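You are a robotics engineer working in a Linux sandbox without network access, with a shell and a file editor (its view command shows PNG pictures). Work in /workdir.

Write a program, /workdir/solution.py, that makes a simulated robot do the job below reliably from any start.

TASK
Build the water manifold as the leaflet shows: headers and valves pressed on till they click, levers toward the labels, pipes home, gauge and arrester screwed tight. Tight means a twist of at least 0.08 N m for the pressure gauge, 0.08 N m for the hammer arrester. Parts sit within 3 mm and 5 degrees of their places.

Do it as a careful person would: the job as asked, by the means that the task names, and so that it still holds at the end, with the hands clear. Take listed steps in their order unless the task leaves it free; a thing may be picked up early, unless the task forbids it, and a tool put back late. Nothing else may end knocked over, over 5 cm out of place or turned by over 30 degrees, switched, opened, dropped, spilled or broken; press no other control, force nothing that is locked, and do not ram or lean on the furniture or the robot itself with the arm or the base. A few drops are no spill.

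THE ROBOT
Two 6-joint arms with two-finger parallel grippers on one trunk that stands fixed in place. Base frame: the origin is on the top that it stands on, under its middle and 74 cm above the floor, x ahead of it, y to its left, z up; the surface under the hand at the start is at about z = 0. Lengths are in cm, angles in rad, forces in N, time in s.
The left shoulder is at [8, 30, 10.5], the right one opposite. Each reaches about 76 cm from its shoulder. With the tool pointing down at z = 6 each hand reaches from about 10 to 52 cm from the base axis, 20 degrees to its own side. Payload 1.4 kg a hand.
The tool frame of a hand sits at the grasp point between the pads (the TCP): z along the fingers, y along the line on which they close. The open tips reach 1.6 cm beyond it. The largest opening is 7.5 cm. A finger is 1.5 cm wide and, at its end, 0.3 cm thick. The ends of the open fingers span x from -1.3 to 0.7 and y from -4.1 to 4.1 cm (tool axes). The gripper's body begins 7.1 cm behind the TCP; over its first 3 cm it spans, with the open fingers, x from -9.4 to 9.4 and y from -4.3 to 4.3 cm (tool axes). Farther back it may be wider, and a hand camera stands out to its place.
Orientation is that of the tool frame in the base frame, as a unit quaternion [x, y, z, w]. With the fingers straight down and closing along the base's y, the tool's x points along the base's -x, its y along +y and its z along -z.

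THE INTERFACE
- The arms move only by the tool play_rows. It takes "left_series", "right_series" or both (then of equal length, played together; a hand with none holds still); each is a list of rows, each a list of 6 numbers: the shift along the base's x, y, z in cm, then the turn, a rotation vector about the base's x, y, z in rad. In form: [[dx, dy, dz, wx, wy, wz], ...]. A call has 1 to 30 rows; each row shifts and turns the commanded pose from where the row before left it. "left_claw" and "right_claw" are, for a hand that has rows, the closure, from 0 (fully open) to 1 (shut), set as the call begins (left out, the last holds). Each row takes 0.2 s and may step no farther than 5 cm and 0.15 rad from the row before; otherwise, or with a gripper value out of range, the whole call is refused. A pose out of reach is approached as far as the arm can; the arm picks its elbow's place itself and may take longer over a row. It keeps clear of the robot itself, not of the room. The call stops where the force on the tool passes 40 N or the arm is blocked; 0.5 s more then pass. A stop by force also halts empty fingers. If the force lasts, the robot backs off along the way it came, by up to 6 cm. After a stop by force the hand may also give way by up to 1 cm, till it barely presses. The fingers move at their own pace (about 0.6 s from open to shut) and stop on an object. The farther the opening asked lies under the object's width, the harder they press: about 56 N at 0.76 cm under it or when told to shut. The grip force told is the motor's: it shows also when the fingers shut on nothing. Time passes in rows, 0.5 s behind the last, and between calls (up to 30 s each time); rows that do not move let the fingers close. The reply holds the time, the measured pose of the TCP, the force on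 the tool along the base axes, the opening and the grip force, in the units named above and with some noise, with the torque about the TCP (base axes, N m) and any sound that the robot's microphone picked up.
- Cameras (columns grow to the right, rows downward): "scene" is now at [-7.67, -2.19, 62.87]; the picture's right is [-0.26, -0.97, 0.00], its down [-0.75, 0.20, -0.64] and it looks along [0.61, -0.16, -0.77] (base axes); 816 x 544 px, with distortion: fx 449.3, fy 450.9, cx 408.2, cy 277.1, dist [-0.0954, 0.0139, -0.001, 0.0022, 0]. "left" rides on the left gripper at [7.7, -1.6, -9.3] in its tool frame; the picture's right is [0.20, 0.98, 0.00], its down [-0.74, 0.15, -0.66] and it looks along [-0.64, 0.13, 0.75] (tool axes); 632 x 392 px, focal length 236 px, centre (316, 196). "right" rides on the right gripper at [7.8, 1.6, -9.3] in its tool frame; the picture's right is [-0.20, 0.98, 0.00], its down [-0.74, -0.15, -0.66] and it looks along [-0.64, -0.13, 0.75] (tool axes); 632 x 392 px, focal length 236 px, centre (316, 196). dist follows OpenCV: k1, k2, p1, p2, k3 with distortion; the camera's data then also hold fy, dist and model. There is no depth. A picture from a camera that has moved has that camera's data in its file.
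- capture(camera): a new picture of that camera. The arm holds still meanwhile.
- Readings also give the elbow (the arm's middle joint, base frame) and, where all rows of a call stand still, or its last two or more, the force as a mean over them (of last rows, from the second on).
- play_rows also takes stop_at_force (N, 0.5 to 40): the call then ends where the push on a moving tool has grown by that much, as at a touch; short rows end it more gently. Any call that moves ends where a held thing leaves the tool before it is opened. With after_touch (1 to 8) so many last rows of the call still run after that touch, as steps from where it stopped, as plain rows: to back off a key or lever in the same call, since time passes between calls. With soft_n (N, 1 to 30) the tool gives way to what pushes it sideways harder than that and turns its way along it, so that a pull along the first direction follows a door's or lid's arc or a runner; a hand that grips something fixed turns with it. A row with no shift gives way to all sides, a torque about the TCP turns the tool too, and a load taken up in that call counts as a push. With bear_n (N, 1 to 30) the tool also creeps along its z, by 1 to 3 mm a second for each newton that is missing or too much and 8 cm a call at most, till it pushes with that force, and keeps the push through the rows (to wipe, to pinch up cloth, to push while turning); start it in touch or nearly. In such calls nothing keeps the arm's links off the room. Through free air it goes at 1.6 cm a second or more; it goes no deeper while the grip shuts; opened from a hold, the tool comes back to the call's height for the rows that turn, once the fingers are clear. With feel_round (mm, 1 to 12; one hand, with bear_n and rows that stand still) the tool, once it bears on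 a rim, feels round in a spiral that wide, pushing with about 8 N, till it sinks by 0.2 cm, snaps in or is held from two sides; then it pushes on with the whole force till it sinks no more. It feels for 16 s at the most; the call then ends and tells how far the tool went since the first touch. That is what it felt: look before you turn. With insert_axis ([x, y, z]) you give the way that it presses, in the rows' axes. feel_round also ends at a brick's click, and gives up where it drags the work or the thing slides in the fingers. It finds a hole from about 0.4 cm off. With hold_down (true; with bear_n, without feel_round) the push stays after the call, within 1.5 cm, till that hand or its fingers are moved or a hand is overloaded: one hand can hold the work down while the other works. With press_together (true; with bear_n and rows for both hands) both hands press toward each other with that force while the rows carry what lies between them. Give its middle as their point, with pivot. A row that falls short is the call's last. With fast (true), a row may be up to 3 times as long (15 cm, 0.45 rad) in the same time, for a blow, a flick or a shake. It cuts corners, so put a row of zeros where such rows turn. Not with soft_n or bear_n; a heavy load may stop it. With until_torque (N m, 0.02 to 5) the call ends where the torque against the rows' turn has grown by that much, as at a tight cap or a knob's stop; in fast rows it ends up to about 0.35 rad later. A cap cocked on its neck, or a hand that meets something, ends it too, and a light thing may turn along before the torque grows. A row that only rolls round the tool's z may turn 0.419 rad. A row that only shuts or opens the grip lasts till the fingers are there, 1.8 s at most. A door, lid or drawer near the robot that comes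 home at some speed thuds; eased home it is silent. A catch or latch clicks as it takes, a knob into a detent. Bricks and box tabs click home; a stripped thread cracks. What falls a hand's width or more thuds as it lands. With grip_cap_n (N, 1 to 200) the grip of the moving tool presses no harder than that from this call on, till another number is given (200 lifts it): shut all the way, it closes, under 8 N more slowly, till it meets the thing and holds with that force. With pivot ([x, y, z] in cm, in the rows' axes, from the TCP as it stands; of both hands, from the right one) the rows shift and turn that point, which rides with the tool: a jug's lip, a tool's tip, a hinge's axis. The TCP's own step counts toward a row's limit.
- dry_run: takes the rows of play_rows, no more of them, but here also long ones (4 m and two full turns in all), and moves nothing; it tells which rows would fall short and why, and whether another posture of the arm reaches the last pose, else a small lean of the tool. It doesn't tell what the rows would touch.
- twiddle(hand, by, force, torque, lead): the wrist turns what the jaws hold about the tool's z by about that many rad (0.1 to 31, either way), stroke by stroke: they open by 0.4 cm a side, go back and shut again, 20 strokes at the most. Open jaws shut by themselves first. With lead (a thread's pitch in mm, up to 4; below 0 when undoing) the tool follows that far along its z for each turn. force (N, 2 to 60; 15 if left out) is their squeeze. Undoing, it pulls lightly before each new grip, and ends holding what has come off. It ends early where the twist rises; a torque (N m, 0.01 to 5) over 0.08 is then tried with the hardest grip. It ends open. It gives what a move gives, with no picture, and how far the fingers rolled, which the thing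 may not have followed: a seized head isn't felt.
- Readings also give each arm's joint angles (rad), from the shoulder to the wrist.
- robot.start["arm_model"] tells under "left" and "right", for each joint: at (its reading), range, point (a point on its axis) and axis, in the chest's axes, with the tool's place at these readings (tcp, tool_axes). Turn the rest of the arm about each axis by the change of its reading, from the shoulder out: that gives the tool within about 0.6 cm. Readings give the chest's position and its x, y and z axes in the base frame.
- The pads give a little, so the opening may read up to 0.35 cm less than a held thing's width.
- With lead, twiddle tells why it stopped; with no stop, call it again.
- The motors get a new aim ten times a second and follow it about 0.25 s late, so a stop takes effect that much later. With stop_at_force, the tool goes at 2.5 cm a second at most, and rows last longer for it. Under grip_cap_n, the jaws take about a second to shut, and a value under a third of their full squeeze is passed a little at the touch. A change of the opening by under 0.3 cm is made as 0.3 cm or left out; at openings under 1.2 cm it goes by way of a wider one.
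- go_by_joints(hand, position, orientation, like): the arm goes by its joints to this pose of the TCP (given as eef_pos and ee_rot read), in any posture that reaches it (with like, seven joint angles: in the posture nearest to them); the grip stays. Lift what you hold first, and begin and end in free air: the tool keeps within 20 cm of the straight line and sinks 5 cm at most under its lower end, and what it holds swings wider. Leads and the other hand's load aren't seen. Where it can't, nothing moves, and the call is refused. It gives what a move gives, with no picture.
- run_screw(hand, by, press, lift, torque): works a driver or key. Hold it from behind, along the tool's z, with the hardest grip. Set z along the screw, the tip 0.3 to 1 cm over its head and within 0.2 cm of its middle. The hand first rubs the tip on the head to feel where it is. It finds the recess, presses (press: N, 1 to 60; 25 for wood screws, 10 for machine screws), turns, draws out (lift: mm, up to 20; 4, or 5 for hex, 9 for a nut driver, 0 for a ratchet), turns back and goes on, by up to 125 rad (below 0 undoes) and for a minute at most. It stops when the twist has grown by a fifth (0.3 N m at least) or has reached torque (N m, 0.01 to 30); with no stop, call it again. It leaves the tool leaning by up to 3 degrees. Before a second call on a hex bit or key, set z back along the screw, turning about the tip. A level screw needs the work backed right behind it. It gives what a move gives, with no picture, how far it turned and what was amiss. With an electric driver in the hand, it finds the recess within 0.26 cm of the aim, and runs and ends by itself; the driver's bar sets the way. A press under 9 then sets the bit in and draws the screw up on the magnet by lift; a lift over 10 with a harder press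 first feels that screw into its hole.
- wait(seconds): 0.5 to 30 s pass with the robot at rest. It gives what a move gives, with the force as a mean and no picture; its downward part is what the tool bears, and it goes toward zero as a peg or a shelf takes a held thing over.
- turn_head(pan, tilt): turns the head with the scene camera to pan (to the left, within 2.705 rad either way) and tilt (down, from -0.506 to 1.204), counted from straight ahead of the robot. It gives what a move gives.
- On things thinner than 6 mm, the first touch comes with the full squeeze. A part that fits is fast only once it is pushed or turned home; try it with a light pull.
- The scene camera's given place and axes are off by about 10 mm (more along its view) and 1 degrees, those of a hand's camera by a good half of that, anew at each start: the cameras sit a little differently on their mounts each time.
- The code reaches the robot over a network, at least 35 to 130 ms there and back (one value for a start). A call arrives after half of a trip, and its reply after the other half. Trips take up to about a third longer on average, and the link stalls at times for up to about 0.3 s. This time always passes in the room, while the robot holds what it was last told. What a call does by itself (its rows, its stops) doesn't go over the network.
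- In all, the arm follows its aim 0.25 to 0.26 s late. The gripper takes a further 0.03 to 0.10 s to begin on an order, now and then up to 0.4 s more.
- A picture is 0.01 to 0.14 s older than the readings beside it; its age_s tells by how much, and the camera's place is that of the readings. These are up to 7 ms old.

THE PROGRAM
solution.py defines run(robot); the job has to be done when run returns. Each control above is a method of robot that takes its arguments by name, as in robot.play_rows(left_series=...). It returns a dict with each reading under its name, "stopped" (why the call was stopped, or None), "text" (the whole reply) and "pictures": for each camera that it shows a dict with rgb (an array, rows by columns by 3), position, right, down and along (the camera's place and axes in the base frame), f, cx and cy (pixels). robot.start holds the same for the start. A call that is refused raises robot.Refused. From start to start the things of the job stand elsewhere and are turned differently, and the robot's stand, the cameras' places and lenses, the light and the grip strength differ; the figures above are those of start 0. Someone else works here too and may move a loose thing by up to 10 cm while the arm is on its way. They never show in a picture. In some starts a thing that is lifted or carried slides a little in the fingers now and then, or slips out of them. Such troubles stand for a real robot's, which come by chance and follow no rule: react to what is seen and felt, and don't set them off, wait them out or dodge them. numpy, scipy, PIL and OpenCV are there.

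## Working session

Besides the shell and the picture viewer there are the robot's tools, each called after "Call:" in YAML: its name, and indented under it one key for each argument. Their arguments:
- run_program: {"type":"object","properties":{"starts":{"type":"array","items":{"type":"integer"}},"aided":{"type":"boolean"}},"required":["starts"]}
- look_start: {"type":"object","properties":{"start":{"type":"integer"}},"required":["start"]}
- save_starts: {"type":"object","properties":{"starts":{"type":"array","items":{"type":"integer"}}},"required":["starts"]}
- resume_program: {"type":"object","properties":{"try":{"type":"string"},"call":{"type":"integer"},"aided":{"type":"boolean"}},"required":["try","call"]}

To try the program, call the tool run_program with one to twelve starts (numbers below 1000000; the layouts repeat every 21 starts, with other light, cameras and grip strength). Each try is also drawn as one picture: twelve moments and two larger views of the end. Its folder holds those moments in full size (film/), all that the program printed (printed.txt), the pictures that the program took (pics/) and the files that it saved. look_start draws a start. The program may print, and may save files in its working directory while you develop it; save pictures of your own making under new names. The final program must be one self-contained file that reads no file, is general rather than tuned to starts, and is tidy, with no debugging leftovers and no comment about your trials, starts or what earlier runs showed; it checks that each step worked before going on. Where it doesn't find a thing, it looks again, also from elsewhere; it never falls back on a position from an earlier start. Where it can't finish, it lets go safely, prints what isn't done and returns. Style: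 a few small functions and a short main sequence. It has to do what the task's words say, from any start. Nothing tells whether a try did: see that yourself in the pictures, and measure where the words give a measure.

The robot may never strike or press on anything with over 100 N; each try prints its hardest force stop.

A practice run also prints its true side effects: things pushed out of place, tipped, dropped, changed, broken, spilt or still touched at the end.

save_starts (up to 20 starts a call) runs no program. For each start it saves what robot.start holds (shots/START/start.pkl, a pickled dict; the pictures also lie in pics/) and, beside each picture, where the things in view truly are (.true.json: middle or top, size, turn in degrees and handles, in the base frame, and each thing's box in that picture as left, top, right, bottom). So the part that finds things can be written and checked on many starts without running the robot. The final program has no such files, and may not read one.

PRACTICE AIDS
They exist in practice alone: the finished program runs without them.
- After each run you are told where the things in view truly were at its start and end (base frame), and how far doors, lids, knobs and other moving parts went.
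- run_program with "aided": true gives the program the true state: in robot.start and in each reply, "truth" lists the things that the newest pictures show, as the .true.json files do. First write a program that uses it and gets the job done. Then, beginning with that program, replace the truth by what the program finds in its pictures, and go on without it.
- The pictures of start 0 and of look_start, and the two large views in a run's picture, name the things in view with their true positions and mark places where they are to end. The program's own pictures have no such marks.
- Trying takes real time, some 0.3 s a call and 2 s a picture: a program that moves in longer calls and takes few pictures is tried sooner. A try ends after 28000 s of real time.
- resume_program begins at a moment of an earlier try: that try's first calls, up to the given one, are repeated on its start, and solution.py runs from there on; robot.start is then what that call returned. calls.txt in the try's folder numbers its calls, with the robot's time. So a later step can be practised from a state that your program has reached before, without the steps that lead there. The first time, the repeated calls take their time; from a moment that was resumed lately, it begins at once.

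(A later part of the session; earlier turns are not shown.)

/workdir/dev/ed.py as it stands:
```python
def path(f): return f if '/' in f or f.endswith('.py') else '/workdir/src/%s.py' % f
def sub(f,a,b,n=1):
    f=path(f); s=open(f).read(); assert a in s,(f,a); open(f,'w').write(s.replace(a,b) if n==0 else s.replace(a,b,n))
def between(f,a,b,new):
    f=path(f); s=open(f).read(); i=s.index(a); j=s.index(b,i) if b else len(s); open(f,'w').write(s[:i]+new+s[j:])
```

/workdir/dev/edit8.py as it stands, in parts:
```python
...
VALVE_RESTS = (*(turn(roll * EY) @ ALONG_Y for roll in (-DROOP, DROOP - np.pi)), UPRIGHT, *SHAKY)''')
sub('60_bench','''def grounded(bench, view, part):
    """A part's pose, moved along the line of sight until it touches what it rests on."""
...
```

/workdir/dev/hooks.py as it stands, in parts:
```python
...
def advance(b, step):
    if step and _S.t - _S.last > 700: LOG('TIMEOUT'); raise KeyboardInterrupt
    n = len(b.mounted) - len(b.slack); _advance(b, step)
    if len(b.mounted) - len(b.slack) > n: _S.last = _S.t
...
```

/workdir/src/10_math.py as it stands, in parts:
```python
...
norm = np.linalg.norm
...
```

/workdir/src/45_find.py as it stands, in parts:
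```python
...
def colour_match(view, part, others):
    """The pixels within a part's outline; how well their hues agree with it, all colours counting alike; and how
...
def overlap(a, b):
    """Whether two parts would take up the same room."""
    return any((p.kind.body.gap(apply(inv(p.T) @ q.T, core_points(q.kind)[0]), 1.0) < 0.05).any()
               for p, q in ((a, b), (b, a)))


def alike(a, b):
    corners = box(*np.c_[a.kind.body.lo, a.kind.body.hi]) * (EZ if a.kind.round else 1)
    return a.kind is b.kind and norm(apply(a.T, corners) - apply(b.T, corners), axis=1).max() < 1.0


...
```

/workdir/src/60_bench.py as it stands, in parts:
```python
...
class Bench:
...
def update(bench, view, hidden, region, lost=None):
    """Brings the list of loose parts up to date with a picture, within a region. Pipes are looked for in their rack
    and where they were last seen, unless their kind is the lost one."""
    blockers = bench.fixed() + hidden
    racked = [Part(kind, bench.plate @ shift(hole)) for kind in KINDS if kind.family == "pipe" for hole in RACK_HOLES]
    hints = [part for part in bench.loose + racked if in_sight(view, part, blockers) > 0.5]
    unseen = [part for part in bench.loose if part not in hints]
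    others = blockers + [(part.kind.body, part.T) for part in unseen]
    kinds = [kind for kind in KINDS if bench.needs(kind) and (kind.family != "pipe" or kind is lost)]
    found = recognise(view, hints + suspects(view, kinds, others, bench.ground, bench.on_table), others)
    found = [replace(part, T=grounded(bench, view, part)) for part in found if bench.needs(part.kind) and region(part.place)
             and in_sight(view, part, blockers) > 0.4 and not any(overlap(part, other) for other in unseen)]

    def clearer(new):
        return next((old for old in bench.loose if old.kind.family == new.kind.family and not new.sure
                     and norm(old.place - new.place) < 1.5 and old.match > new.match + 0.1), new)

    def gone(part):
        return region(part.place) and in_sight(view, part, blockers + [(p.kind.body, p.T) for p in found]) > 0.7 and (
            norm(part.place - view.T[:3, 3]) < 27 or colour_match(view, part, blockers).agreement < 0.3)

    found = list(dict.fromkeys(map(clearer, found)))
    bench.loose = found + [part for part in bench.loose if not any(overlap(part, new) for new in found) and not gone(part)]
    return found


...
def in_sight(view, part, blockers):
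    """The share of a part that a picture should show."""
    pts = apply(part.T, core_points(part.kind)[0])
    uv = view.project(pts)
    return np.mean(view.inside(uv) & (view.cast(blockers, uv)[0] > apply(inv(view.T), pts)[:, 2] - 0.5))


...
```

```bash
cd /workdir/dev; cat > edit9.py <<'E'
from ed import *
between('60_bench','    def clearer(new):','    return found\n','''    def clearer(new):
        return next((old for old in bench.loose if twins(old, new) and not new.sure and old.match > new.match + 0.1), new)

    def gone(part):
        screens = blockers + [(p.kind.body, p.T) for p in found if p.kind.family != part.kind.family]
        return any(overlap(part, new) or twins(part, new) for new in found) or (
            region(part.place) and in_sight(view, part, screens) > 0.7 and (
                norm(part.place - view.T[:3, 3]) < 27 or colour_match(view, part, blockers).agreement < 0.3))

    found = list(dict.fromkeys(map(clearer, found)))
    bench.loose = found + [part for part in bench.loose if not gone(part)]
''')
sub('45_find','def alike(a, b):','''def twins(a, b):
    """Whether two sightings are of the same part."""
    return a.kind.family == b.kind.family and norm(a.place - b.place) < 2


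def alike(a, b):''')
sub('/workdir/dev/hooks.py','_S.last > 700','_S.last > 1200')
E
python3 edit9.py; cat p3.py | head -30; sed -n '/^def update/,/^def drooped/p' ../src/60_bench.py | tail -22
```

```text
exec(open('/workdir/dev/p1.py').read().split("if __name__")[0])
from multiprocessing import Pool
def pose_from(t,k):
    yaw,tilt=t['yaw']*DEG,t['tilt']*DEG; h=lambda a:np.array([np.cos(a),np.sin(a),0])
    if k.family=='header':
        R=rot(EZ*(yaw+np.pi/2))
        if t['tilt']>45: R=R@rot(EY*-tilt)
    elif t['tilt']<20 or k.family in('gauge','pipe'): R=rot(EZ*(yaw+np.pi/2))@rot(EX*tilt)
    elif k.family=='arrester': R=frame((0,0,0),h(yaw+np.pi/2)*np.sin(tilt)+EZ*np.cos(tilt),EZ)[:3,:3]
    else:
        def Rof(a):
            z=h(a)*np.sin(tilt)+EZ*np.cos(tilt); y=unit(-EZ+z*z[2]); return np.column_stack([np.cross(y,z),y,z])@rot(EZ*-15*DEG)
        def e(a): y=-Rof(a)[:,1]; return abs((np.arctan2(y[1],y[0])-yaw+np.pi)%(2*np.pi)-np.pi)
        R=Rof(min(np.arange(0,360,2)*DEG,key=e))
    return pose(R,np.array(t['centre'])-R@k.body.mid)
def layout(s):
    b=load_ck('/workdir/runs/016_start1/'+sorted(f for f in os.listdir('/workdir/runs/016_start1') if f.startswith('ck') and len(f)==8)[0]); b.plate=P0.copy(); b.vacated=[]; b.looks=[]; b.mounted=[]; b.loose=[]
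    for a in b.arms: a.bias=np.zeros(6); a.base=HERE; a.width=OPEN; a.shunned=[]
    for t in truth(s)+truth(s+21):
        if t['name'] in [k.name for k in KINDS] and all(norm(p.place-t['centre'])>0.8 for p in b.loose):
            k=kind_of(t['name']); b.loose.append(Part(k,pose_from(t,k)))
    return b
def sim(s):
    b=layout(s); out=[]; n=0; cpu=time.process_time()
    def pick_(b,part,m): got.append((part,m))
    globals()['pick']=pick_; globals()['take_turn']=globals()['travel']=lambda *a:None; globals()['LOG']=lambda *a:out.append(str(a[:5]))
    for a in b.arms: a.set_width=a.arrive=a.lower=a.slide=lambda *x:None
    for p in b.loose: p.sure=True
    for step in STEPS:
        for _ in range(12):
    unseen = [part for part in bench.loose if part not in hints]
    others = blockers + [(part.kind.body, part.T) for part in unseen]
    kinds = [kind for kind in KINDS if bench.needs(kind) and (kind.family != "pipe" or kind is lost)]
    found = recognise(view, hints + suspects(view, kinds, others, bench.ground, bench.on_table), others)
    found = [replace(part, T=grounded(bench, view, part)) for part in found if bench.needs(part.kind) and region(part.place)
             and in_sight(view, part, blockers) > 0.4 and not any(overlap(part, other) for other in unseen)]

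    def clearer(new):
        return next((old for old in bench.loose if twins(old, new) and not new.sure and old.match > new.match + 0.1), new)

    def gone(part):
        screens = blockers + [(p.kind.body, p.T) for p in found if p.kind.family != part.kind.family]
        return any(overlap(part, new) or twins(part, new) for new in found) or (
            region(part.place) and in_sight(view, part, screens) > 0.7 and (
                norm(part.place - view.T[:3, 3]) < 27 or colour_match(view, part, blockers).agreement < 0.3))

    found = list(dict.fromkeys(map(clearer, found)))
    bench.loose = found + [part for part in bench.loose if not gone(part)]
    return found


def drooped(kind, T):
```

```bash
cd /workdir; ls; wc -l src/*; ls dev | head -100; ls runs | tail -20
```

```text
__pycache__
dev
log.txt
pics
runs
shots
solution.py
src
src_bak1
src_bak2
src_bak3
src_bak4
start0
v
   76 src/10_math.py
   53 src/15_kin.py
  107 src/20_body.py
  125 src/30_kit.py
  161 src/40_view.py
  175 src/45_find.py
  194 src/50_arm.py
   21 src/55_seats.py
  264 src/60_bench.py
  244 src/70_plan.py
  407 src/80_steps.py
  141 src/90_main.py
 1968 total
build.sh
c1.py
c2.py
c3.py
cam.py
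crop.py
d1.py
d2.py
d3.py
d4.py
dn.py
dryS.pkl
dv.py
dv2.py
e1.py
e2.py
ed.py
edit1.py
edit2.py
edit3.py
edit4.py
edit5.py
edit6.py
edit7.py
edit8.py
edit9.py
eps23.pkl
ev.py
ev2.py
ev3.py
ev4.py
ev5.py
ex1.py
ex2.py
ex3.py
ex4.py
ex5.py
ex6.py
ex7.py
ex8.py
exbase.py
f1.py
f2.py
f3.py
f4.py
fake.py
force.py
fr1.py
fr2.py
fr3.py
fr4.py
g1.py
g2.py
g3.py
g4.py
geo.py
h4.pkl
hooks.py
k1.py
k2.py
k3.py
k4.py
k5.py
k6.py
k7.py
k8.py
kin.py
kin0.py
l1.py
lg.sh
mont.py
old70.py
p1.py
p2.py
p3.py
p4.py
p5.py
p6.py
p7.py
parts0.py
pre23.pkl
pre_old.pkl
r1.py
resume.txt
s1.py
s2.py
s3.py
s4.py
s5.py
s6.py
sb.sh
t1.py
t2.py
t3.py
t4.py
t5.py
t6.py
t7.py
t8.py
t9.py
024_start18
024_start19
024_start20
024_start28
024_start3
024_start30
024_start34
025_start17
026_start10
026_start17
026_start22
026_start23
026_start25
026_start26
026_start27
026_start29
026_start30
026_start32
026_start33
026_start37
```

```bash
cd /workdir; cat src/10_math.py src/15_kin.py src/20_body.py src/30_kit.py
```

```text
"""Builds the kitchen water manifold. Lengths are in cm and angles in rad; poses are 4 x 4 matrices."""
from copy import copy
from dataclasses import dataclass, replace
from functools import cached_property, lru_cache
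from itertools import product
from types import SimpleNamespace

import cv2
import numpy as np
from scipy.linalg import hadamard
from scipy.optimize import least_squares
from scipy.spatial import ConvexHull
from scipy.spatial.transform import Rotation

# ---------------------------------------------------------------- poses

EX, EY, EZ = np.eye(3)
HERE = np.eye(4)
DEG = np.pi / 180
norm = np.linalg.norm


def unit(v):
    v = np.asarray(v, float)
    return v / (norm(v) + 1e-12)


def rot(v):
    a = norm(v) + 1e-12
    x, y, z = np.asarray(v) / a
    K = np.array([[0, -z, y], [z, 0, -x], [-y, x, 0]])
    return np.eye(3) + np.sin(a) * K + (1 - np.cos(a)) * K @ K


def rotvec(R):
    return Rotation.from_matrix(R).as_rotvec()


def pose(R, p=(0, 0, 0)):
    T = np.zeros((*R.shape[:-2], 4, 4))
    T[..., :3, :3], T[..., :3, 3], T[..., 3, 3] = R, p, 1
    return T


def shift(p):
    return pose(np.eye(3), p)


def turn(v, about=(0, 0, 0)):
    R = rot(v)
    return pose(R, about - R @ about)


def inv(T):
    return pose(T[:3, :3].T, -T[:3, :3].T @ T[:3, 3])


def apply(T, pts):
    return np.asarray(pts, float) @ T[:3, :3].T + T[:3, 3]


def frame(p, z, x):
    """The pose at p with this z axis, and its x axis as near to x as can be."""
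    z = unit(z)
    x = unit(x - z * np.dot(x, z))
    return pose(np.column_stack([x, np.cross(z, x), z]), p)


def step_between(A, B):
    return np.r_[B[:3, 3] - A[:3, 3], rotvec(B[:3, :3] @ A[:3, :3].T)]


def angle(a, b):
    return np.arccos(np.clip(np.dot(unit(a), unit(b)), -1, 1))


# ---------------------------------------------------------------- kinematics

SIDE = {"left": -1.0, "right": 1.0}
Q_LOW = np.array([-2.583, -1.536, 0.035, -1.536, 0.035, -2.059])
Q_HIGH = np.array([3.019, 2.059, 3.054, 1.536, 3.107, 2.059])
UPPER, FORE, FORE_BEND = 26.4, np.hypot(24.5, 6.0), np.arctan2(6.0, 24.5)
WRIST, DOWN = np.array([-4.4, 0, -16.63]), np.diag([-1.0, 1.0, -1.0])


def hinge(axis, a):
    K, a = np.cross(np.eye(3), axis), np.asarray(a)[..., None, None]
    return np.eye(3) + np.sin(a) * K + (1 - np.cos(a)) * (K @ K)


def links(hand, q):
    """The tool's pose, and the places of shoulder, elbow, fourth joint, wrist and the motor that sticks out from it.
    q may be an array of postures."""
    s, (q1, q2, q3, q4, q5, q6) = SIDE[hand], np.moveaxis(q, -1, 0)
    R1 = hinge(EZ, s * q1)
    shoulder = (6.0, -30 * s, 10.5) + 2 * R1[..., 0]
    elbow = shoulder + UPPER * (R1 @ hinge(EY, q2))[..., 2]
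    fourth = elbow + FORE * (R1 @ hinge(EY, q2 + q3 - FORE_BEND))[..., 2]
    R4 = R1 @ hinge(EY, q2 + q3 + q4 - np.pi)
    wrist = fourth - 7.4 * R4[..., 2]
    R = R4 @ hinge(EX, s * (np.pi / 2 - q5)) @ hinge(EZ, -s * q6) @ DOWN
    return pose(R, wrist - R @ WRIST), (shoulder, elbow, fourth, wrist, wrist + 6 * R4[..., 0])


def forward(hand, q):
    return links(hand, q)[0]


def inverse(hand, T):
    """The joint angles for a tool pose, or for an array of them; a stretched arm where it is out of reach."""
    s, R = SIDE[hand], T[..., :3, :3] @ DOWN
    x, y, z = np.moveaxis(T[..., :3, :3] @ WRIST + T[..., :3, 3] - (6.0, -30 * s, 10.5), -1, 0)
    yaw = np.arctan2(y, x)
    cos, sin = np.cos(yaw)[..., None], np.sin(yaw)[..., None]
    ahead, aside = cos * R[..., 0, :] + sin * R[..., 1, :], cos * R[..., 1, :] - sin * R[..., 0, :]
    pitch, lean = np.arctan2(ahead[..., 2], R[..., 2, 2]), np.arcsin(np.clip(aside[..., 2], -1, 1))
    u, v = np.hypot(x, y) - 2 + 7.4 * np.sin(pitch), z + 7.4 * np.cos(pitch)
    c = np.clip((u * u + v * v - UPPER ** 2 - FORE ** 2) / (2 * UPPER * FORE), -1, 1)
    bend = np.arccos(c)
    q2, q3 = np.arctan2(u, v) - np.arctan2(FORE * np.sin(bend), UPPER + FORE * c), bend + FORE_BEND
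    roll = np.arctan2(aside[..., 0], aside[..., 1])
    return np.stack([s * yaw, q2, q3, pitch + np.pi - q2 - q3, np.pi / 2 + s * lean, -s * roll], -1)


def leeway(q):
    """How far postures are from the joints' limits and from a stretched elbow."""
    return np.minimum(np.minimum(q - Q_LOW, Q_HIGH - q).min(-1), q[..., 2] - FORE_BEND - 0.25)


# ---------------------------------------------------------------- shapes

# Each colour as (lightness, warmth, greenness); the last one stands for any background.
COLOURS = {"brass": (0, 1, 0.55), "copper": (0, 1, -0.48), "red": (0, 1, -1.4), "blue": (0, -0.5, -0.15),
           "wood": (0, 0.55, 0), "grey": (0, 0, 0), "white": (0.35, 0.15, 0), "dark": (-0.35, 0.1, 0),
           "cream": (0.3, 0.28, 0.14), "hole": (-0.45, 0.1, 0), "any": (0, 0.4, 0)}
BRASS, COPPER, RED, BLUE, WOOD, GREY, WHITE, DARK, CREAM, HOLE, ANY = range(len(COLOURS))
SHADES = np.array(list(COLOURS.values()), np.float32)
ALONG_X, ALONG_Y = turn(90 * DEG * EY), turn(-90 * DEG * EX)


def lathe(outline, T=HERE, sides=24):
    """Corners of a round solid with this (radius, height) outline."""
    a = (np.arange(sides) + 0.5) * 2 * np.pi / sides
    k = 2 / (1 + np.cos(np.pi / sides))
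    return apply(T, np.vstack([np.c_[k * r * np.cos(a), k * r * np.sin(a), 0 * a + z] for r, z in outline]))


def rod(r, z0, z1, T=HERE, sides=24):
    return lathe([(r, z0), (r, z1)], T, sides)


def box(x, y, z, bevel=0.0):
    lo, hi = np.array([x, y, z], float).T
    signs = np.array(list(product((-1, 1), repeat=3)))
    cuts = bevel * (1 - np.eye(3)) if bevel else [0.0]
    return np.vstack([(lo + hi) / 2 + signs * ((hi - lo) / 2 - cut) for cut in cuts])


class Body:
    """A rigid thing made of convex solids, each given as (colour, corners). spin tells how readily it turns
    about its z axis."""

    def __init__(self, solids, spin=0.0):
        self.solids, self.spin = solids, spin
        self.colour = np.array([c for c, _ in solids])
        self.verts = np.vstack([p for _, p in solids])
        planes, edges, first, v0, f0 = [], [], [], 0, 0
        for k, (_, pts) in enumerate(solids):
            hull = ConvexHull(pts)
            eq, face = np.unique(hull.equations.round(5), axis=0, return_inverse=True)
            face = face.ravel()
            i, j = np.nonzero(face[:, None] < face[hull.neighbors])
            edges.append(np.c_[hull.simplices[i, (j + 1) % 3] + v0, hull.simplices[i, (j + 2) % 3] + v0,
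                               face[i] + f0, face[hull.neighbors[i, j]] + f0, 0 * i + k])
            planes.append(eq)
            first.append(f0)
            v0, f0 = v0 + len(pts), f0 + len(eq)
        self.planes, self.edges = np.vstack(planes).astype(np.float32), np.vstack(edges)
        self.first = np.array(first)
        self.lo, self.hi = self.verts.min(0), self.verts.max(0)
        self.mid = (self.lo + self.hi) / 2

    def cast(self, eye, rays):
        """For each ray, how far along it the body begins (inf if it misses) and with which solid."""
        far, solid = np.full(len(rays), np.inf), np.zeros(len(rays), int)
        a, b = (self.lo - eye) / (rays + 1e-12), (self.hi - eye) / (rays + 1e-12)
        near = np.maximum(np.minimum(a, b).max(1), 0) <= np.maximum(a, b).min(1)
        if near.any():
            slope = np.float32(rays[near]) @ self.planes[:, :3].T + np.float32(1e-12)
            t = -np.float32(self.planes[:, :3] @ eye + self.planes[:, 3]) / slope
            enter = np.maximum.reduceat(np.where(slope < 0, t, 0), self.first, axis=1)
            leave = np.minimum.reduceat(np.where(slope > 0, t, np.inf), self.first, axis=1)
            enter[enter >= leave] = np.inf
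            far[near], solid[near] = enter.min(1), enter.argmin(1)
        return far, solid

    def gap(self, pts, within=3.0):
        """About how far points lie outside the body; beyond 'within', its bounding box stands for it."""
        gap = norm(np.maximum(np.maximum(self.lo - pts, pts - self.hi), 0), axis=1)
        near = gap < within
        if near.any():
            d = np.float32(pts[near]) @ self.planes[:, :3].T + self.planes[:, 3]
            gap[near] = np.maximum.reduceat(d, self.first, axis=1).min(1)
        return gap

    @cached_property
    def wire(self):
        """Points along the edges, about half a centimetre apart."""
        a, b = self.verts[self.edges[:, 0]], self.verts[self.edges[:, 1]]
        pts = np.vstack([self.verts] + [np.linspace(p, q, int(norm(q - p) / 0.6) + 2) for p, q in zip(a, b)])
        return pts[np.unique((pts / 0.4).round(), axis=0, return_index=True)[1]]

    def rim(self, eye, spacing):
        """Points on the solids' outlines as seen from eye, with their edges."""
        facing = self.planes[:, :3] @ eye + self.planes[:, 3] > 0
        edges = self.edges[facing[self.edges[:, 2]] != facing[self.edges[:, 3]]]
        a, b = self.verts[edges[:, 0]], self.verts[edges[:, 1]]
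        span = norm(np.cross(a - eye, b - eye), axis=1) / norm(a - eye, axis=1) / norm(b - eye, axis=1) + 1e-9
        ends = np.cumsum(span)
        at = np.arange(spacing / 2, span.sum() - 1e-6, spacing)
        k = np.searchsorted(ends, at)
        return b[k] + (a - b)[k] * ((ends[k] - at) / span[k])[:, None], edges[k]


def clearance(things, scene, enough=3.0):
    """About the smallest gap between two scenes, each a list of (body, pose); 'enough' if it is wider."""
    least = enough
    for (a, A), (b, B) in product(things, scene):
        for p, q, T in ((a, b, inv(B) @ A), (b, a, inv(A) @ B)):
            pts = apply(T, p.verts)
            if max((pts.min(0) - q.hi).max(), (q.lo - pts.max(0)).max()) > least:
                break
            least = min(least, q.gap(apply(T, p.wire), max(least, 0.01)).min())
    return least


# ---------------------------------------------------------------- the kit
# A part's frame has its origin under the part and is turned as the part sits on the plate: x away from the
# labels, y toward the inlets. The plate's frame has its origin in the middle of its top.

PITCH = 5.5
BOARD_TOP, PLATE_TOP = 0.9, 1.8
COLD_ROW, HOT_ROW, FIRST_OUTLET = -3.5, 6.5, 8.8
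RACK_HOLES = [(x, y, BOARD_TOP - PLATE_TOP) for x in (4.5, 11.5) for y in (-25, -31, -37)]


def stud_at(outlets):
    return -PITCH * (outlets - 1) - 6.3


def header_body(band, outlets):
    axis, stud = shift(1.6 * EZ) @ ALONG_Y, stud_at(outlets)
    solids = [(COPPER, rod(1.4, stud + 4.6, 2.8, axis)), (band, rod(1.4, stud + 3.0, stud + 4.6, axis)),
              (COPPER, rod(1.4, stud + 1.4, stud + 3.0, axis)), (COPPER, rod(1.1, 5.6, 7.6, axis)),
              (BRASS, box((-1.6, 1.6), (2.8, 5.6), (0, 3.2), 0.2)),
              (BRASS, box((-1.6, 1.6), (stud - 1.4, stud + 1.4), (0, 3.2), 0.2)),
              (BRASS, rod(0.47, 3.2, 4.35, shift(stud * EY), 16))]
    for k in range(outlets):
        at = shift(-PITCH * k * EY)
        solids += [(COPPER, lathe([(0.78, 3.35), (0.78, 5.5), (0.68, 5.6)], at, 16)), (COPPER, rod(1, 2, 3.35, at, 16))]
    return Body(solids)


def valve_body(lever):
    return Body([(WHITE, rod(1.15, 0, 0.3)), (WHITE, rod(1.15, 6.5, 6.8)),
                 (BRASS, rod(1.16, 0.3, 2.4)), (BRASS, rod(1.16, 4.4, 6.5)),
                 (BRASS, lathe([(1.0, 2.4), (1.1, 3.4), (1.0, 4.4)], sides=16)),
                 (BRASS, rod(0.5, -1.8, -0.9, shift(3.4 * EZ) @ ALONG_X, 12)),
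                 (lever, box((-2.22, -1.8), (-0.7, 0.7), (2.7, 6.4), 0.12))], spin=0.2)


def pipe_body(colour):
    return Body([(colour, rod(0.787, 0, 9)), *((HOLE, rod(0.56, z - 0.005, z + 0.005)) for z in (0, 9))])


def plate_body():
    def label(colour, x, y, height, width):
        return colour, box((x - height / 2, x + height / 2), (y - width / 2, y + width / 2), (-0.01, 0.005))

    solids = [(GREY, box((-10, 10), (-18, 18), (-0.4, 0)))]
    for row, outlets, colour in ((COLD_ROW, 4, BLUE), (HOT_ROW, 2, RED)):
        stud = FIRST_OUTLET + stud_at(outlets)
        solids += [label(CREAM, row - 3.8, FIRST_OUTLET - PITCH * k, 1.85, 4.65) for k in range(outlets)]
        solids += [label(colour, row - 3.8, stud, 2.0, 5.0)]
        prong = [(1.45, 0), (1.95, 0), (1.45, 2.13), (1.7, 2.72), (1.95, 2.72)]
        for y, side in product((FIRST_OUTLET + 2.2, stud + 2.0), (-1, 1)):
            solids.append((WHITE, np.array([(row + side * x, y + b, z) for x, z in prong for b in (-0.58, 0.58)])))
    return Body(solids)


def fixture_bodies():
    """What comes with the plate, in its frame: table, board, pipe rack, pegs and leaflet."""
    top = BOARD_TOP - PLATE_TOP
    pegs = [(x, y) for x in (-12.5, -5) for y in (-24, -31, -38)] + [(-6, 38), (6, 38)]
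    leaflet = [(x, y, z) for x, z in ((17.6, -PLATE_TOP), (30, 26), (42, -PLATE_TOP)) for y in (-21, 21)]
    return [Body([solid]) for solid in (
        (WOOD, box((-46, 38), (-58, 58), (-6, -PLATE_TOP))), (WOOD, box((-17.5, 17.5), (-44, 44), (-PLATE_TOP, top))),
        (WOOD, box((2.5, 13.5), (-39.5, -22.5), (top, top + 1.8))), (WHITE, np.array(leaflet)),
        *((WOOD, rod(0.65, top, top + 1.0, shift((x, y, 0)), 8)) for x, y in pegs))]


@lru_cache(None)
def finger_body(width):
    """The fingers and the palm, in the tool's frame."""
    levels = ((1.6, 0, 0.3, -0.43), (-0.74, 0.03, 0.66, -2.37), (-5.2, 0.42, 2.45, -6.7), (-6.1, 0.45, 2.45, -7.7))
    solids = []
    for side in (-1, 1):
        rings = [[(x, side * (width / 2 + y), z) for x in (0.7, back) for y in ys] for z, *ys, back in levels]
        solids += [(DARK, np.array(a + b)) for a, b in zip(rings, rings[1:])]
    return Body(solids + [(ANY, box((-9.4, 0.75), (-width / 2 - 2.5, -width / 2 + 2.5), (-7.4, -6.2))),
                          (ANY, box((-9.4, -4), (width / 2 - 2.5, width / 2 + 2.5), (-7.4, -6.2))),
                          (ANY, box((-7.5, -1.2), (-4.9, 4.9), (-10.1, -7)))])


@lru_cache(None)
def hand_body(width):
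    """All of the hand, with its camera and wrist."""
    return Body(finger_body(width).solids + [(ANY, box((6, 9.4), (-3.2, 3.2), (-13, -7.1))),
                                             (ANY, box((-8.5, 9.4), (-3.2, 3.2), (-15, -11))),
                                             (ANY, rod(4, -20.5, -15, shift(WRIST[0] * EX), 8))])


@dataclass(eq=False)
class Kind:
    """A sort of part: its shape, the colour to look for, and the ways in which it may rest."""
    name: str
    family: str
    body: Body
    key: int
    rests: tuple
    weight: float
    round: bool = False


FIXTURES = fixture_bodies()
LINKS = [Body([(DARK, rod(radius, -3.5, length + 3.5, sides=8))])
         for radius, length in ((4.2, 7), (4.2, UPPER), (4.2, FORE), (4.2, 7.4), (3.2, 6))]
TRUNK = [(Body([(DARK, solid)]), HERE) for solid in (
    rod(3, 0, 60, shift((-3, 0, 0)), 8), box((-6, 6), (-25, 25), (0, 3)), box((2.4, 9.6), (-40, 40), (0, 1)),
    *(rod(4, 0, 8, shift((6, y, 0)), 12) for y in (-30, 30)))]
UPRIGHT, ON_END = HERE, turn(np.pi * EX)
HEADER_RESTS = (UPRIGHT, ALONG_X, inv(ALONG_X))
SHAKY = (ON_END, *(turn(roll * DEG * EY) @ ALONG_Y for roll in (-90, 90)))  # too unsteady to put a part down in
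DROOP = 13 * DEG  # how far the lever of a lying valve hangs down
VALVE_RESTS = (*(turn(roll * EY) @ ALONG_Y for roll in (-DROOP, DROOP - np.pi)), UPRIGHT, *SHAKY)
NUT = (BRASS, rod(1.03, 0, 1.3))
PLATE = Kind("mounting plate", "plate", plate_body(), BLUE, (UPRIGHT,), 0)
COLD = Kind("cold water header", "header", header_body(BLUE, 4), BLUE, HEADER_RESTS, 6.3)
HOT = Kind("hot water header", "header", header_body(RED, 2), RED, HEADER_RESTS, 5.2)
GAUGE = Kind("pressure gauge", "gauge", Body([
    (WHITE, rod(2.29, 4.5, 4.6, sides=36)), (DARK, rod(2.5, 2.4, 4.55, sides=36)), NUT,
    (BRASS, rod(0.52, 1.3, 2.4, sides=12))]), GREY, (UPRIGHT, ON_END, ALONG_X), 1.4, True)
ARRESTER = Kind("hammer arrester", "arrester", Body([
    (COPPER, lathe([(0.8, 1.3), (1.24, 2.0), (1.24, 8.45), (0.37, 9.4)])), NUT]), COPPER, (ALONG_X, UPRIGHT), 1.6, True)
BLUE_VALVE, RED_VALVE = (Kind(name + " lever valve", "valve", valve_body(colour), BRASS, VALVE_RESTS, 1.3)
                         for name, colour in (("blue", BLUE), ("red", RED)))
BLUE_PIPE, RED_PIPE, WHITE_PIPE = (
    Kind(name + " plastic pipe", "pipe", pipe_body(colour), min(colour, GREY), (UPRIGHT, ALONG_X), 0.1, True)
    for name, colour in (("blue", BLUE), ("red", RED), ("white", WHITE)))
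```

```bash
cd /workdir; cat src/40_view.py src/45_find.py
```

```text
# ---------------------------------------------------------------- pictures
# A scene is a list of (body, pose).

class View:
    """An undistorted picture; T is the pose of its camera."""

    def __init__(self, pic):
        self.focal = np.array([pic["f"], pic.get("fy", pic["f"])])
        self.centre = np.array([pic["cx"] - 0.5, pic["cy"] - 0.5])
        rgb = np.ascontiguousarray(pic["rgb"])
        if "dist" in pic:
            K = np.vstack([np.c_[np.diag(self.focal), self.centre], EZ])
            rgb = cv2.undistort(rgb, K, np.asarray(pic["dist"], float))
        self.rgb, self.size = np.float32(rgb), np.array(rgb.shape[1::-1])
        axes = np.column_stack([pic["right"], pic["down"], pic["along"]])
        self.T = pose(Rotation.from_matrix(axes).as_matrix(), pic["position"])

    def project(self, pts, T=HERE):
        c = apply(inv(self.T) @ T, pts)
        return c[..., :2] / np.maximum(c[..., 2:], 0.5) * self.focal + self.centre

    def rays(self, uv):
        return np.c_[(uv - self.centre) / self.focal, np.ones(len(uv))] @ self.T[:3, :3].T

    def on_level(self, uv, z):
        d = self.rays(uv)
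        return self.T[:3, 3] + d * ((z - self.T[2, 3]) / np.minimum(d[:, 2], -1e-3))[:, None]

    def grid(self, step):
        return np.mgrid[step // 2:self.size[0]:step, step // 2:self.size[1]:step].reshape(2, -1).T

    def inside(self, uv, border=4):
        return ((uv > border) & (uv < self.size - 1 - border)).all(-1)

    def sample(self, image, uv):
        uv = np.clip(uv + 0.5, 0, self.size - 1).astype(int)
        return image[uv[..., 1], uv[..., 0]]

    def cast(self, scene, uv):
        """What these pixels should show: depth, number of the solid (0 on: of the first body) and colour."""
        rays, count = self.rays(uv), 0
        far, solid, colour = np.full(len(uv), np.inf), np.full(len(uv), -1), np.full(len(uv), ANY)
        for body, T in scene:
            d, k = body.cast(apply(inv(T), self.T[:3, 3]), rays @ T[:3, :3])
            hit = d < far
            far[hit], solid[hit], colour[hit] = d[hit], count + k[hit], body.colour[k[hit]]
            count += len(body.solids)
        return far, solid, colour

    def balance(self, scene):
        """Works out shades that don't depend on the light, taking the wood and the plate as the standard."""
        mix = np.float32([[1 / 6] * 3, [1, 0, -1], [-2.34, 4, -1.66]])
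        shade = cv2.transform(np.log(cv2.GaussianBlur(self.rgb, (0, 0), 0.6) + 10), mix)
        uv = self.grid(20)
        colour = self.cast(scene, uv)[2]
        known = (colour == WOOD) | (colour == GREY)
        shade -= np.median((self.sample(shade, uv) - SHADES[colour])[known if known.sum() > 20 else ...], 0)
        self.shade = np.clip(shade, np.float32([-9, -0.5, -1.4]), np.float32([9, 1, 0.56]))
        self.glint = np.clip((self.rgb.min(2) - 170) / 50, 0, 1)
        hues = np.vstack([SHADES[:GREY, 1:], [(0.15, 0)]]).astype(np.float32)
        self.hue = np.argmin([(self.shade[..., 1] - a) ** 2 + (self.shade[..., 2] - b) ** 2 for a, b in hues], 0)
        return self

    def outline(self, body, T, others, spacing=3.0):
        """The visible points of a body's outline, with their normals and the colours on either side."""
        pts, edges = body.rim(apply(inv(T), self.T[:3, 3]), spacing / self.focal[0])
        uv, depth = self.project(pts, T), apply(inv(self.T) @ T, pts)[:, 2]
        ok = self.inside(uv) & (depth > 2)
        pts, edges, uv, depth = pts[ok], edges[ok], uv[ok], depth[ok]
        along = self.project(pts + 0.01 * (body.verts[edges[:, 1]] - body.verts[edges[:, 0]]), T) - uv
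        out = self.project(pts + 0.01 * (body.planes[edges[:, 2], :3] + body.planes[edges[:, 3], :3]), T) - uv
        n = along[:, ::-1] * (1, -1)
        n *= (np.sign((n * out).sum(1)) / (norm(n, axis=1) + 1e-12))[:, None]
        far, solid, colour = (a.reshape(2, -1) for a in self.cast([(body, T), *others], np.r_[uv - 1.2 * n, uv + 1.2 * n]))
        ok = (solid[0] == edges[:, 4]) & (far[1] > depth - 0.3) & (colour[0] != colour[1])
        return SimpleNamespace(pts=pts[ok], uv=uv[ok], n=n[ok], inner=colour[0][ok], outer=colour[1][ok])

    def edges_near(self, line, reach):
        """How far along its normal the real edge lies from each outline point, and how clear it is."""
        s, rows = np.arange(-reach - 3, reach + 3.01, 0.5), np.arange(len(line.uv))
        xy = np.float32(line.uv[:, None] + s[:, None] * line.n[:, None])
        aside = np.float32(line.n[:, None, ::-1] * (1, -1))

        def profile(image):
            return sum(cv2.remap(image, xy + k * aside, None, cv2.INTER_LINEAR, borderMode=cv2.BORDER_REPLICATE)
                       for k in (-1, 0, 1)) / 3

        def fall(f, w):
            c, n = np.cumsum(f, 1) - f / 2, f.shape[1]
            return (2 * c[:, 6:n - 6] - c[:, 6 - w:n - 6 - w] - c[:, 6 + w:n - 6 + w]) / w

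        shade, shiny = profile(self.shade), (line.inner <= COPPER) & ~np.isin(line.outer, (WHITE, CREAM))
        shade += (SHADES[line.inner][:, None] - shade) * (profile(self.glint) * shiny[:, None])[..., None]
        contrast = SHADES[line.inner] - SHADES[line.outer]
        clear = (fall(shade, 5) * (contrast / norm(contrast, axis=1)[:, None])[:, None]).sum(2)
        s = s[6:-6]
        k = np.argmax(clear * np.exp(-0.5 * (s / reach) ** 2), 1)
        rgb = profile(self.rgb)
        sharp = (fall(rgb, 3) * fall(rgb, 6)[rows, k][:, None]).sum(2)
        j = np.clip(np.argmax(np.where(abs(np.arange(len(s)) - k[:, None]) <= 2, sharp, -1e9), 1), 1, len(s) - 2)
        a, b, c = sharp[rows, j - 1], sharp[rows, j], sharp[rows, j + 1]
        return s[j] + 0.5 * np.clip(0.5 * (a - c) / np.minimum(a - 2 * b + c, -1e-6), -1, 1), clear[rows, k]


def fit(view, body, T, others, spread, reaches=(7, 4, 3, 2, 2), pivot=None, start=None):
    """Moves a body from T until its outline lies on the picture's edges. spread tells how far it may be from
    T (shifts and turns about pivot, in the view's frame). Returns the pose, the share of the outline that
    matches, and the number of outline points."""
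    pivot = apply(T, body.mid) if pivot is None else pivot
    spin = body.spin * np.r_[np.cross(T[:3, 2], pivot - T[:3, 3]), T[:3, 2]]
    firmness = np.linalg.inv(np.diag(np.square(spread)) + np.outer(spin, spin))
    guess, T = T, T if start is None else start
    for reach in reaches:
        line = view.outline(body, T, others)
        if len(line.uv) < 8:
            return SimpleNamespace(T=T, match=0.0, count=0, info=np.zeros((6, 6)))
        offset, clear = view.edges_near(line, reach)
        pts = apply(T, line.pts)
        c = apply(inv(view.T), pts)
        slope = np.c_[line.n, -(line.n * c[:, :2]).sum(1) / c[:, 2]] * view.focal[0] / c[:, 2:] @ view.T[:3, :3].T
        moved = T @ inv(guess)
        J = np.c_[slope, np.cross(pts - apply(moved, pivot), slope)]
        gone = np.r_[apply(moved, pivot) - pivot, rotvec(moved[:3, :3])]
        prior, x = reach ** 2 * firmness, np.zeros(6)
        for width in (0.8, 0.6, 0.4, 0.3, 0.3):
            w = (clear > 0.1) / (1 + ((offset - J @ x) / (reach * width)) ** 2)
            info = J.T @ (w[:, None] * J)
            x = np.linalg.solve(info + prior, J.T @ (w * offset) - prior @ gone)
        T = shift(x[:3]) @ turn(x[3:], apply(moved, pivot)) @ T
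    match = np.mean((abs(offset - J @ x) < 1.0) & (clear > 0.1))
    return SimpleNamespace(T=T, match=match, count=len(pts), info=info / reach ** 2)


def likeliest(view, body, T, others, moves, count=3):
    """The few of these moves of a body that bring its outline onto the picture's edges best."""
    line = view.outline(body, T, others, 5.0)
    if len(line.uv) < 8:
        return []
    uv = view.project(apply(T, line.pts) @ moves[:, :3, :3].transpose(0, 2, 1) + moves[:, None, :3, 3])
    shade, contrast = cv2.GaussianBlur(view.shade, (0, 0), 1.3), SHADES[line.inner] - SHADES[line.outer]
    inner, outer = (view.sample(shade, uv + side * line.n) for side in (-2.5, 2.5))
    score = np.clip(((inner - outer) * contrast / norm(contrast, axis=1)[:, None]).sum(2), -0.2, 0.4).mean(1)
    found = []
    for _ in range(count):
        found.append(score.argmax())
        score[norm(uv - uv[found[-1]], axis=2).mean(1) < 7] = -9
    return [moves[k] @ T for k in found]


def track(view, body, T, others, spread, reach=20):
    """Like fit, for a body that may be as many as reach pixels from where it is expected in the picture."""
    first = fit(view, body, T, others, spread)
    if first.match > 0.75 and first.count > 250:
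        return first
    eye, ray = view.T[:3, 3], unit(apply(T, body.mid) - view.T[:3, 3])
    steps = np.arange(-reach, reach + 1, 2) / view.focal[0]
    swings = np.array([turn(frame(eye, ray, view.T[:3, 0])[:3, :2] @ v, eye) for v in product(steps, steps)])
    fits = [fit(view, body, T, others, spread, start=start) for start in likeliest(view, body, T, others, swings)]
    return max([first, *fits], key=lambda f: f.match * min(f.count, 40))


# ---------------------------------------------------------------- finding parts

@dataclass(eq=False)
class Part:
    kind: Kind
    T: np.ndarray
    match: float = 1.0
    sure: bool = False  # seen clearly and from close by

    @property
    def place(self):
        return apply(self.T, self.kind.body.mid)


@lru_cache(None)
def core_points(kind):
    """Points along the middle of each solid, with their hues."""
    pts, hues = [], []
    for colour, corners in (solid for solid in kind.body.solids if solid[0] != HOLE):
        lo, hi = corners.min(0), corners.max(0)
        half = np.maximum((hi - lo) / 2 - max(0.5, (hi - lo).min() / 2), 0)
        axes = [np.linspace(-h, h, 1 + min(int(1.5 * h), 4)) if h > 0.7 else [0] for h in half]
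        pts += [(lo + hi) / 2 + p for p in product(*axes)]
        hues += [min(colour, GREY)] * (len(pts) - len(hues))
    return np.array(pts), np.array(hues)


@lru_cache(None)
def stencil(kind, rest):
    """For a way of resting: the pose about an anchor of the key colour, the anchor's height, and marks
    (point, hue, weight) that tell where a hue should show and, by weights below zero, where it shouldn't."""
    pts, hues = core_points(kind)
    T = shift(-apply(kind.rests[rest], pts[hues == kind.key].mean(0))) @ kind.rests[rest]
    verts = apply(T, kind.body.verts)
    weights = 1 / np.sqrt(np.bincount(hues)[hues])
    a = np.arange(0, 2 * np.pi, np.pi / 6)
    ways = np.c_[np.cos(a), np.sin(a), 0 * a]
    level = verts[np.argmax(verts @ ways.T, 0)] * (1, 1, 0) + 0.9 * ways
    main = np.bincount(hues).argmax()
    marks = np.r_[apply(T, pts), level], np.r_[hues, [main] * 12], np.r_[weights / weights.sum(), [-0.06] * 12]
    return T, -verts[:, 2].min(), marks


def guesses(view, kind, seeds, ground, count):
    """Rough poses of a kind whose marks agree with the picture, anchored at the seed pixels; the best first."""
    maps = np.stack([cv2.GaussianBlur(np.float32(view.hue == hue), (0, 0), 1.2) for hue in range(GREY + 1)], -1)
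    found = []
    for rest, R in enumerate(kind.rests):
        T, height, (marks, hues, weights) = stencil(kind, rest)
        spots = view.on_level(seeds, BOARD_TOP + height)
        spots = view.on_level(seeds, ground(spots) + height)
        spots = spots[np.unique((spots / 0.5).round(), axis=0, return_index=True)[1]]
        steps = 1 if kind.round and abs(R[2, 2]) > 0.9 else max(24, int(3 * norm(kind.body.hi - kind.body.lo)))
        turns = [turn(EZ * 2 * np.pi * k / steps) for k in range(steps)]
        score = np.zeros((steps, len(spots)))
        for k, Z in enumerate(turns):
            uv = np.clip(view.project(spots[:, None] + apply(Z, marks)) + 0.5, 0, view.size - 1).astype(int)
            score[k] = maps[uv[..., 1], uv[..., 0], hues] @ weights
        for _ in range(count if len(spots) else 0):
            k, i = np.unravel_index(score.argmax(), score.shape)
            if score[k, i] < 0.25:
                break
            found.append((score[k, i], shift(spots[i]) @ turns[k] @ T))
            alike = abs((np.arange(steps) - k + steps // 2) % steps - steps // 2) <= steps // 6
            score[np.ix_(alike, norm(spots - spots[i], axis=1) < 2.2)] = 0
    return found


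def colour_match(view, part, others):
    """The pixels within a part's outline; how well their hues agree with it, all colours counting alike; and how
    many more of them agree with it than with what lies behind."""
    uv = view.project(part.kind.body.verts, part.T)
    lo, hi = np.maximum(uv.min(0), 0), np.minimum(uv.max(0), view.size - 1)
    step = max(1.0, np.sqrt(np.prod(np.maximum(hi - lo, 0)) / 2500))
    uv = np.mgrid[lo[0]:hi[0]:step, lo[1]:hi[1]:step].reshape(2, -1).T
    far, _, colour = view.cast([(part.kind.body, part.T)], uv)
    uv, far, colour = (a[colour < HOLE] for a in (uv, far, colour))
    behind, _, backdrop = view.cast(others, uv)
    uv, colour, backdrop = (a[far < behind + 0.3] for a in (uv, colour, np.where(backdrop == ANY, WOOD, backdrop)))
    if len(uv) < 10:
        return SimpleNamespace(uv=uv, agreement=0.0, unseen=True, gain=0.0)
    hue, want = view.sample(view.hue, uv), np.minimum(colour, GREY)
    lit = np.clip(view.sample(view.shade, uv)[:, 0] / (SHADES[colour, 0] * 0.5 + 1e-6), 0, 1)
    right = np.select([hue == want, (want <= COPPER) & (view.sample(view.glint, uv) > 0.5),
                       (want + hue == COPPER + RED) & (hue * want > 0), (want == GREY) & (hue == WOOD)],
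                      [np.where(colour >= WHITE, lit, 1), 1, 0.6, 0.4])
    weights = 1 / np.sqrt(np.bincount(colour)[colour])
    unseen = any(np.sum((want == mark) & (hue == mark)) < 4 for mark in (RED, BLUE) if mark in part.kind.body.colour)
    return SimpleNamespace(uv=uv, agreement=right @ weights / weights.sum() * (0.8 if unseen else 1), unseen=unseen,
                           gain=(right - (hue == np.minimum(backdrop, GREY))).sum() * step ** 2)


def overlap(a, b):
    """Whether two parts would take up the same room."""
    return any((p.kind.body.gap(apply(inv(p.T) @ q.T, core_points(q.kind)[0]), 1.0) < 0.05).any()
               for p, q in ((a, b), (b, a)))


def twins(a, b):
    """Whether two sightings are of the same part."""
    return a.kind.family == b.kind.family and norm(a.place - b.place) < 2


def alike(a, b):
    corners = box(*np.c_[a.kind.body.lo, a.kind.body.hi]) * (EZ if a.kind.round else 1)
    return a.kind is b.kind and norm(apply(a.T, corners) - apply(b.T, corners), axis=1).max() < 1.0


def suspects(view, kinds, others, ground, region, count=8):
    """Rough guesses at parts of these kinds within region (a test for points), the likeliest first."""
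    uv, rough = view.grid(2), []
    uv = uv[region(view.on_level(uv, 3.0))]
    for key in sorted({kind.key for kind in kinds}):
        seeds = uv[view.sample(cv2.erode(np.uint8(view.hue == key), np.ones((2, 2))), uv) > 0]
        seeds = seeds[np.unique((view.on_level(seeds, 3.0) / 0.4).round(), axis=0, return_index=True)[1]]
        seeds = seeds[np.isin(view.cast(others, seeds)[2], (WOOD, ANY) + (GREY,) * (key != GREY))]
        rough += [Part(kind, T, score) for kind in kinds if kind.key == key and len(seeds)
                  for score, T in guesses(view, kind, seeds, ground, count)]
    return sorted(rough, key=lambda part: -part.match)


def lookalikes(part):
    """What a part is easily taken for: itself rolled over, a valve end for end or of the other colour."""
    if part.kind.family == "header":
        poses = [part.T @ turn(k * 90 * DEG * EY, 1.6 * EZ) for k in (1, 2, 3)]
        return [Part(part.kind, T) for T in poses if T[2, 2] > -0.5]
    if part.kind.family == "valve":
        flipped = part.T @ turn(np.pi * EX, part.kind.body.mid)
        return [Part(kind, T) for kind in (BLUE_VALVE, RED_VALVE) for T in (part.T, flipped)] + [
            Part(part.kind, part.T @ turn(roll * DEG * EZ)) for roll in (-40, 40)]
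    return []


def weigh(view, rough, others, known=()):
    """Fits guessed parts to a picture's edges, and weighs the evidence for each."""
    found = list(known)
    for guess in rough:
        body, scale = guess.kind.body, view.focal[0] / norm(guess.place - view.T[:3, 3])
        size = norm(body.hi - body.lo)
        near = [(other, T) for other, T in others if hides(view, other, T, guess.place, size / 2 + 2)]
        if any(alike(guess, f.part) for f in found) or colour_match(view, guess, near).agreement < 0.3:
            continue
        reaches = [r for r in (18, 11) if r < scale * size / 15] + [7, 4, 3, 2, 2]
        seen = fit(view, body, guess.T, near, (1.5, 1.5, 0.4, 1.5 / size, 1.5 / size, 0.4), reaches)
        if seen.count > max(10, 0.4 * len(view.outline(body, seen.T, []).uv)):
            colours = colour_match(view, Part(guess.kind, seen.T), near)
            match = seen.match * colours.agreement
            part = Part(guess.kind, seen.T, match, match > 0.45 and scale > 8 and not colours.unseen)
            found.append(SimpleNamespace(part=part, uv=colours.uv, evidence=colours.gain * np.sqrt(match) * (1 + 0.05 * guess.sure)))
    return found


def winners(view, found):
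    """Of parts that would explain the same pixels or take the same room, the one with the most evidence."""
    kept = []
    for f in sorted(found, key=lambda f: -f.evidence):
        taken = np.isfinite(view.cast([(p.kind.body, p.T) for p in kept], f.uv)[0])
        if f.part.match > 0.3 and taken.mean() < 0.4 and not any(overlap(f.part, other) for other in kept):
            kept.append(f.part)
    return kept


def recognise(view, rough, others):
    """Which of these guessed parts, or of their lookalikes, a picture shows."""
    found = weigh(view, rough, others)
    return winners(view, weigh(view, [p for part in winners(view, found) for p in lookalikes(part)], others, found))


def hides(view, body, T, point, radius):
    """Whether a body may show in a picture within radius of a point."""
    eye, middle = view.T[:3, 3], apply(T, body.mid)
    spans = [np.arcsin(min(1.0, r / norm(p - eye))) for p, r in ((point, radius), (middle, norm(body.hi - body.mid)))]
    return max(spans) > 1.5 or angle(point - eye, middle - eye) < sum(spans)
```

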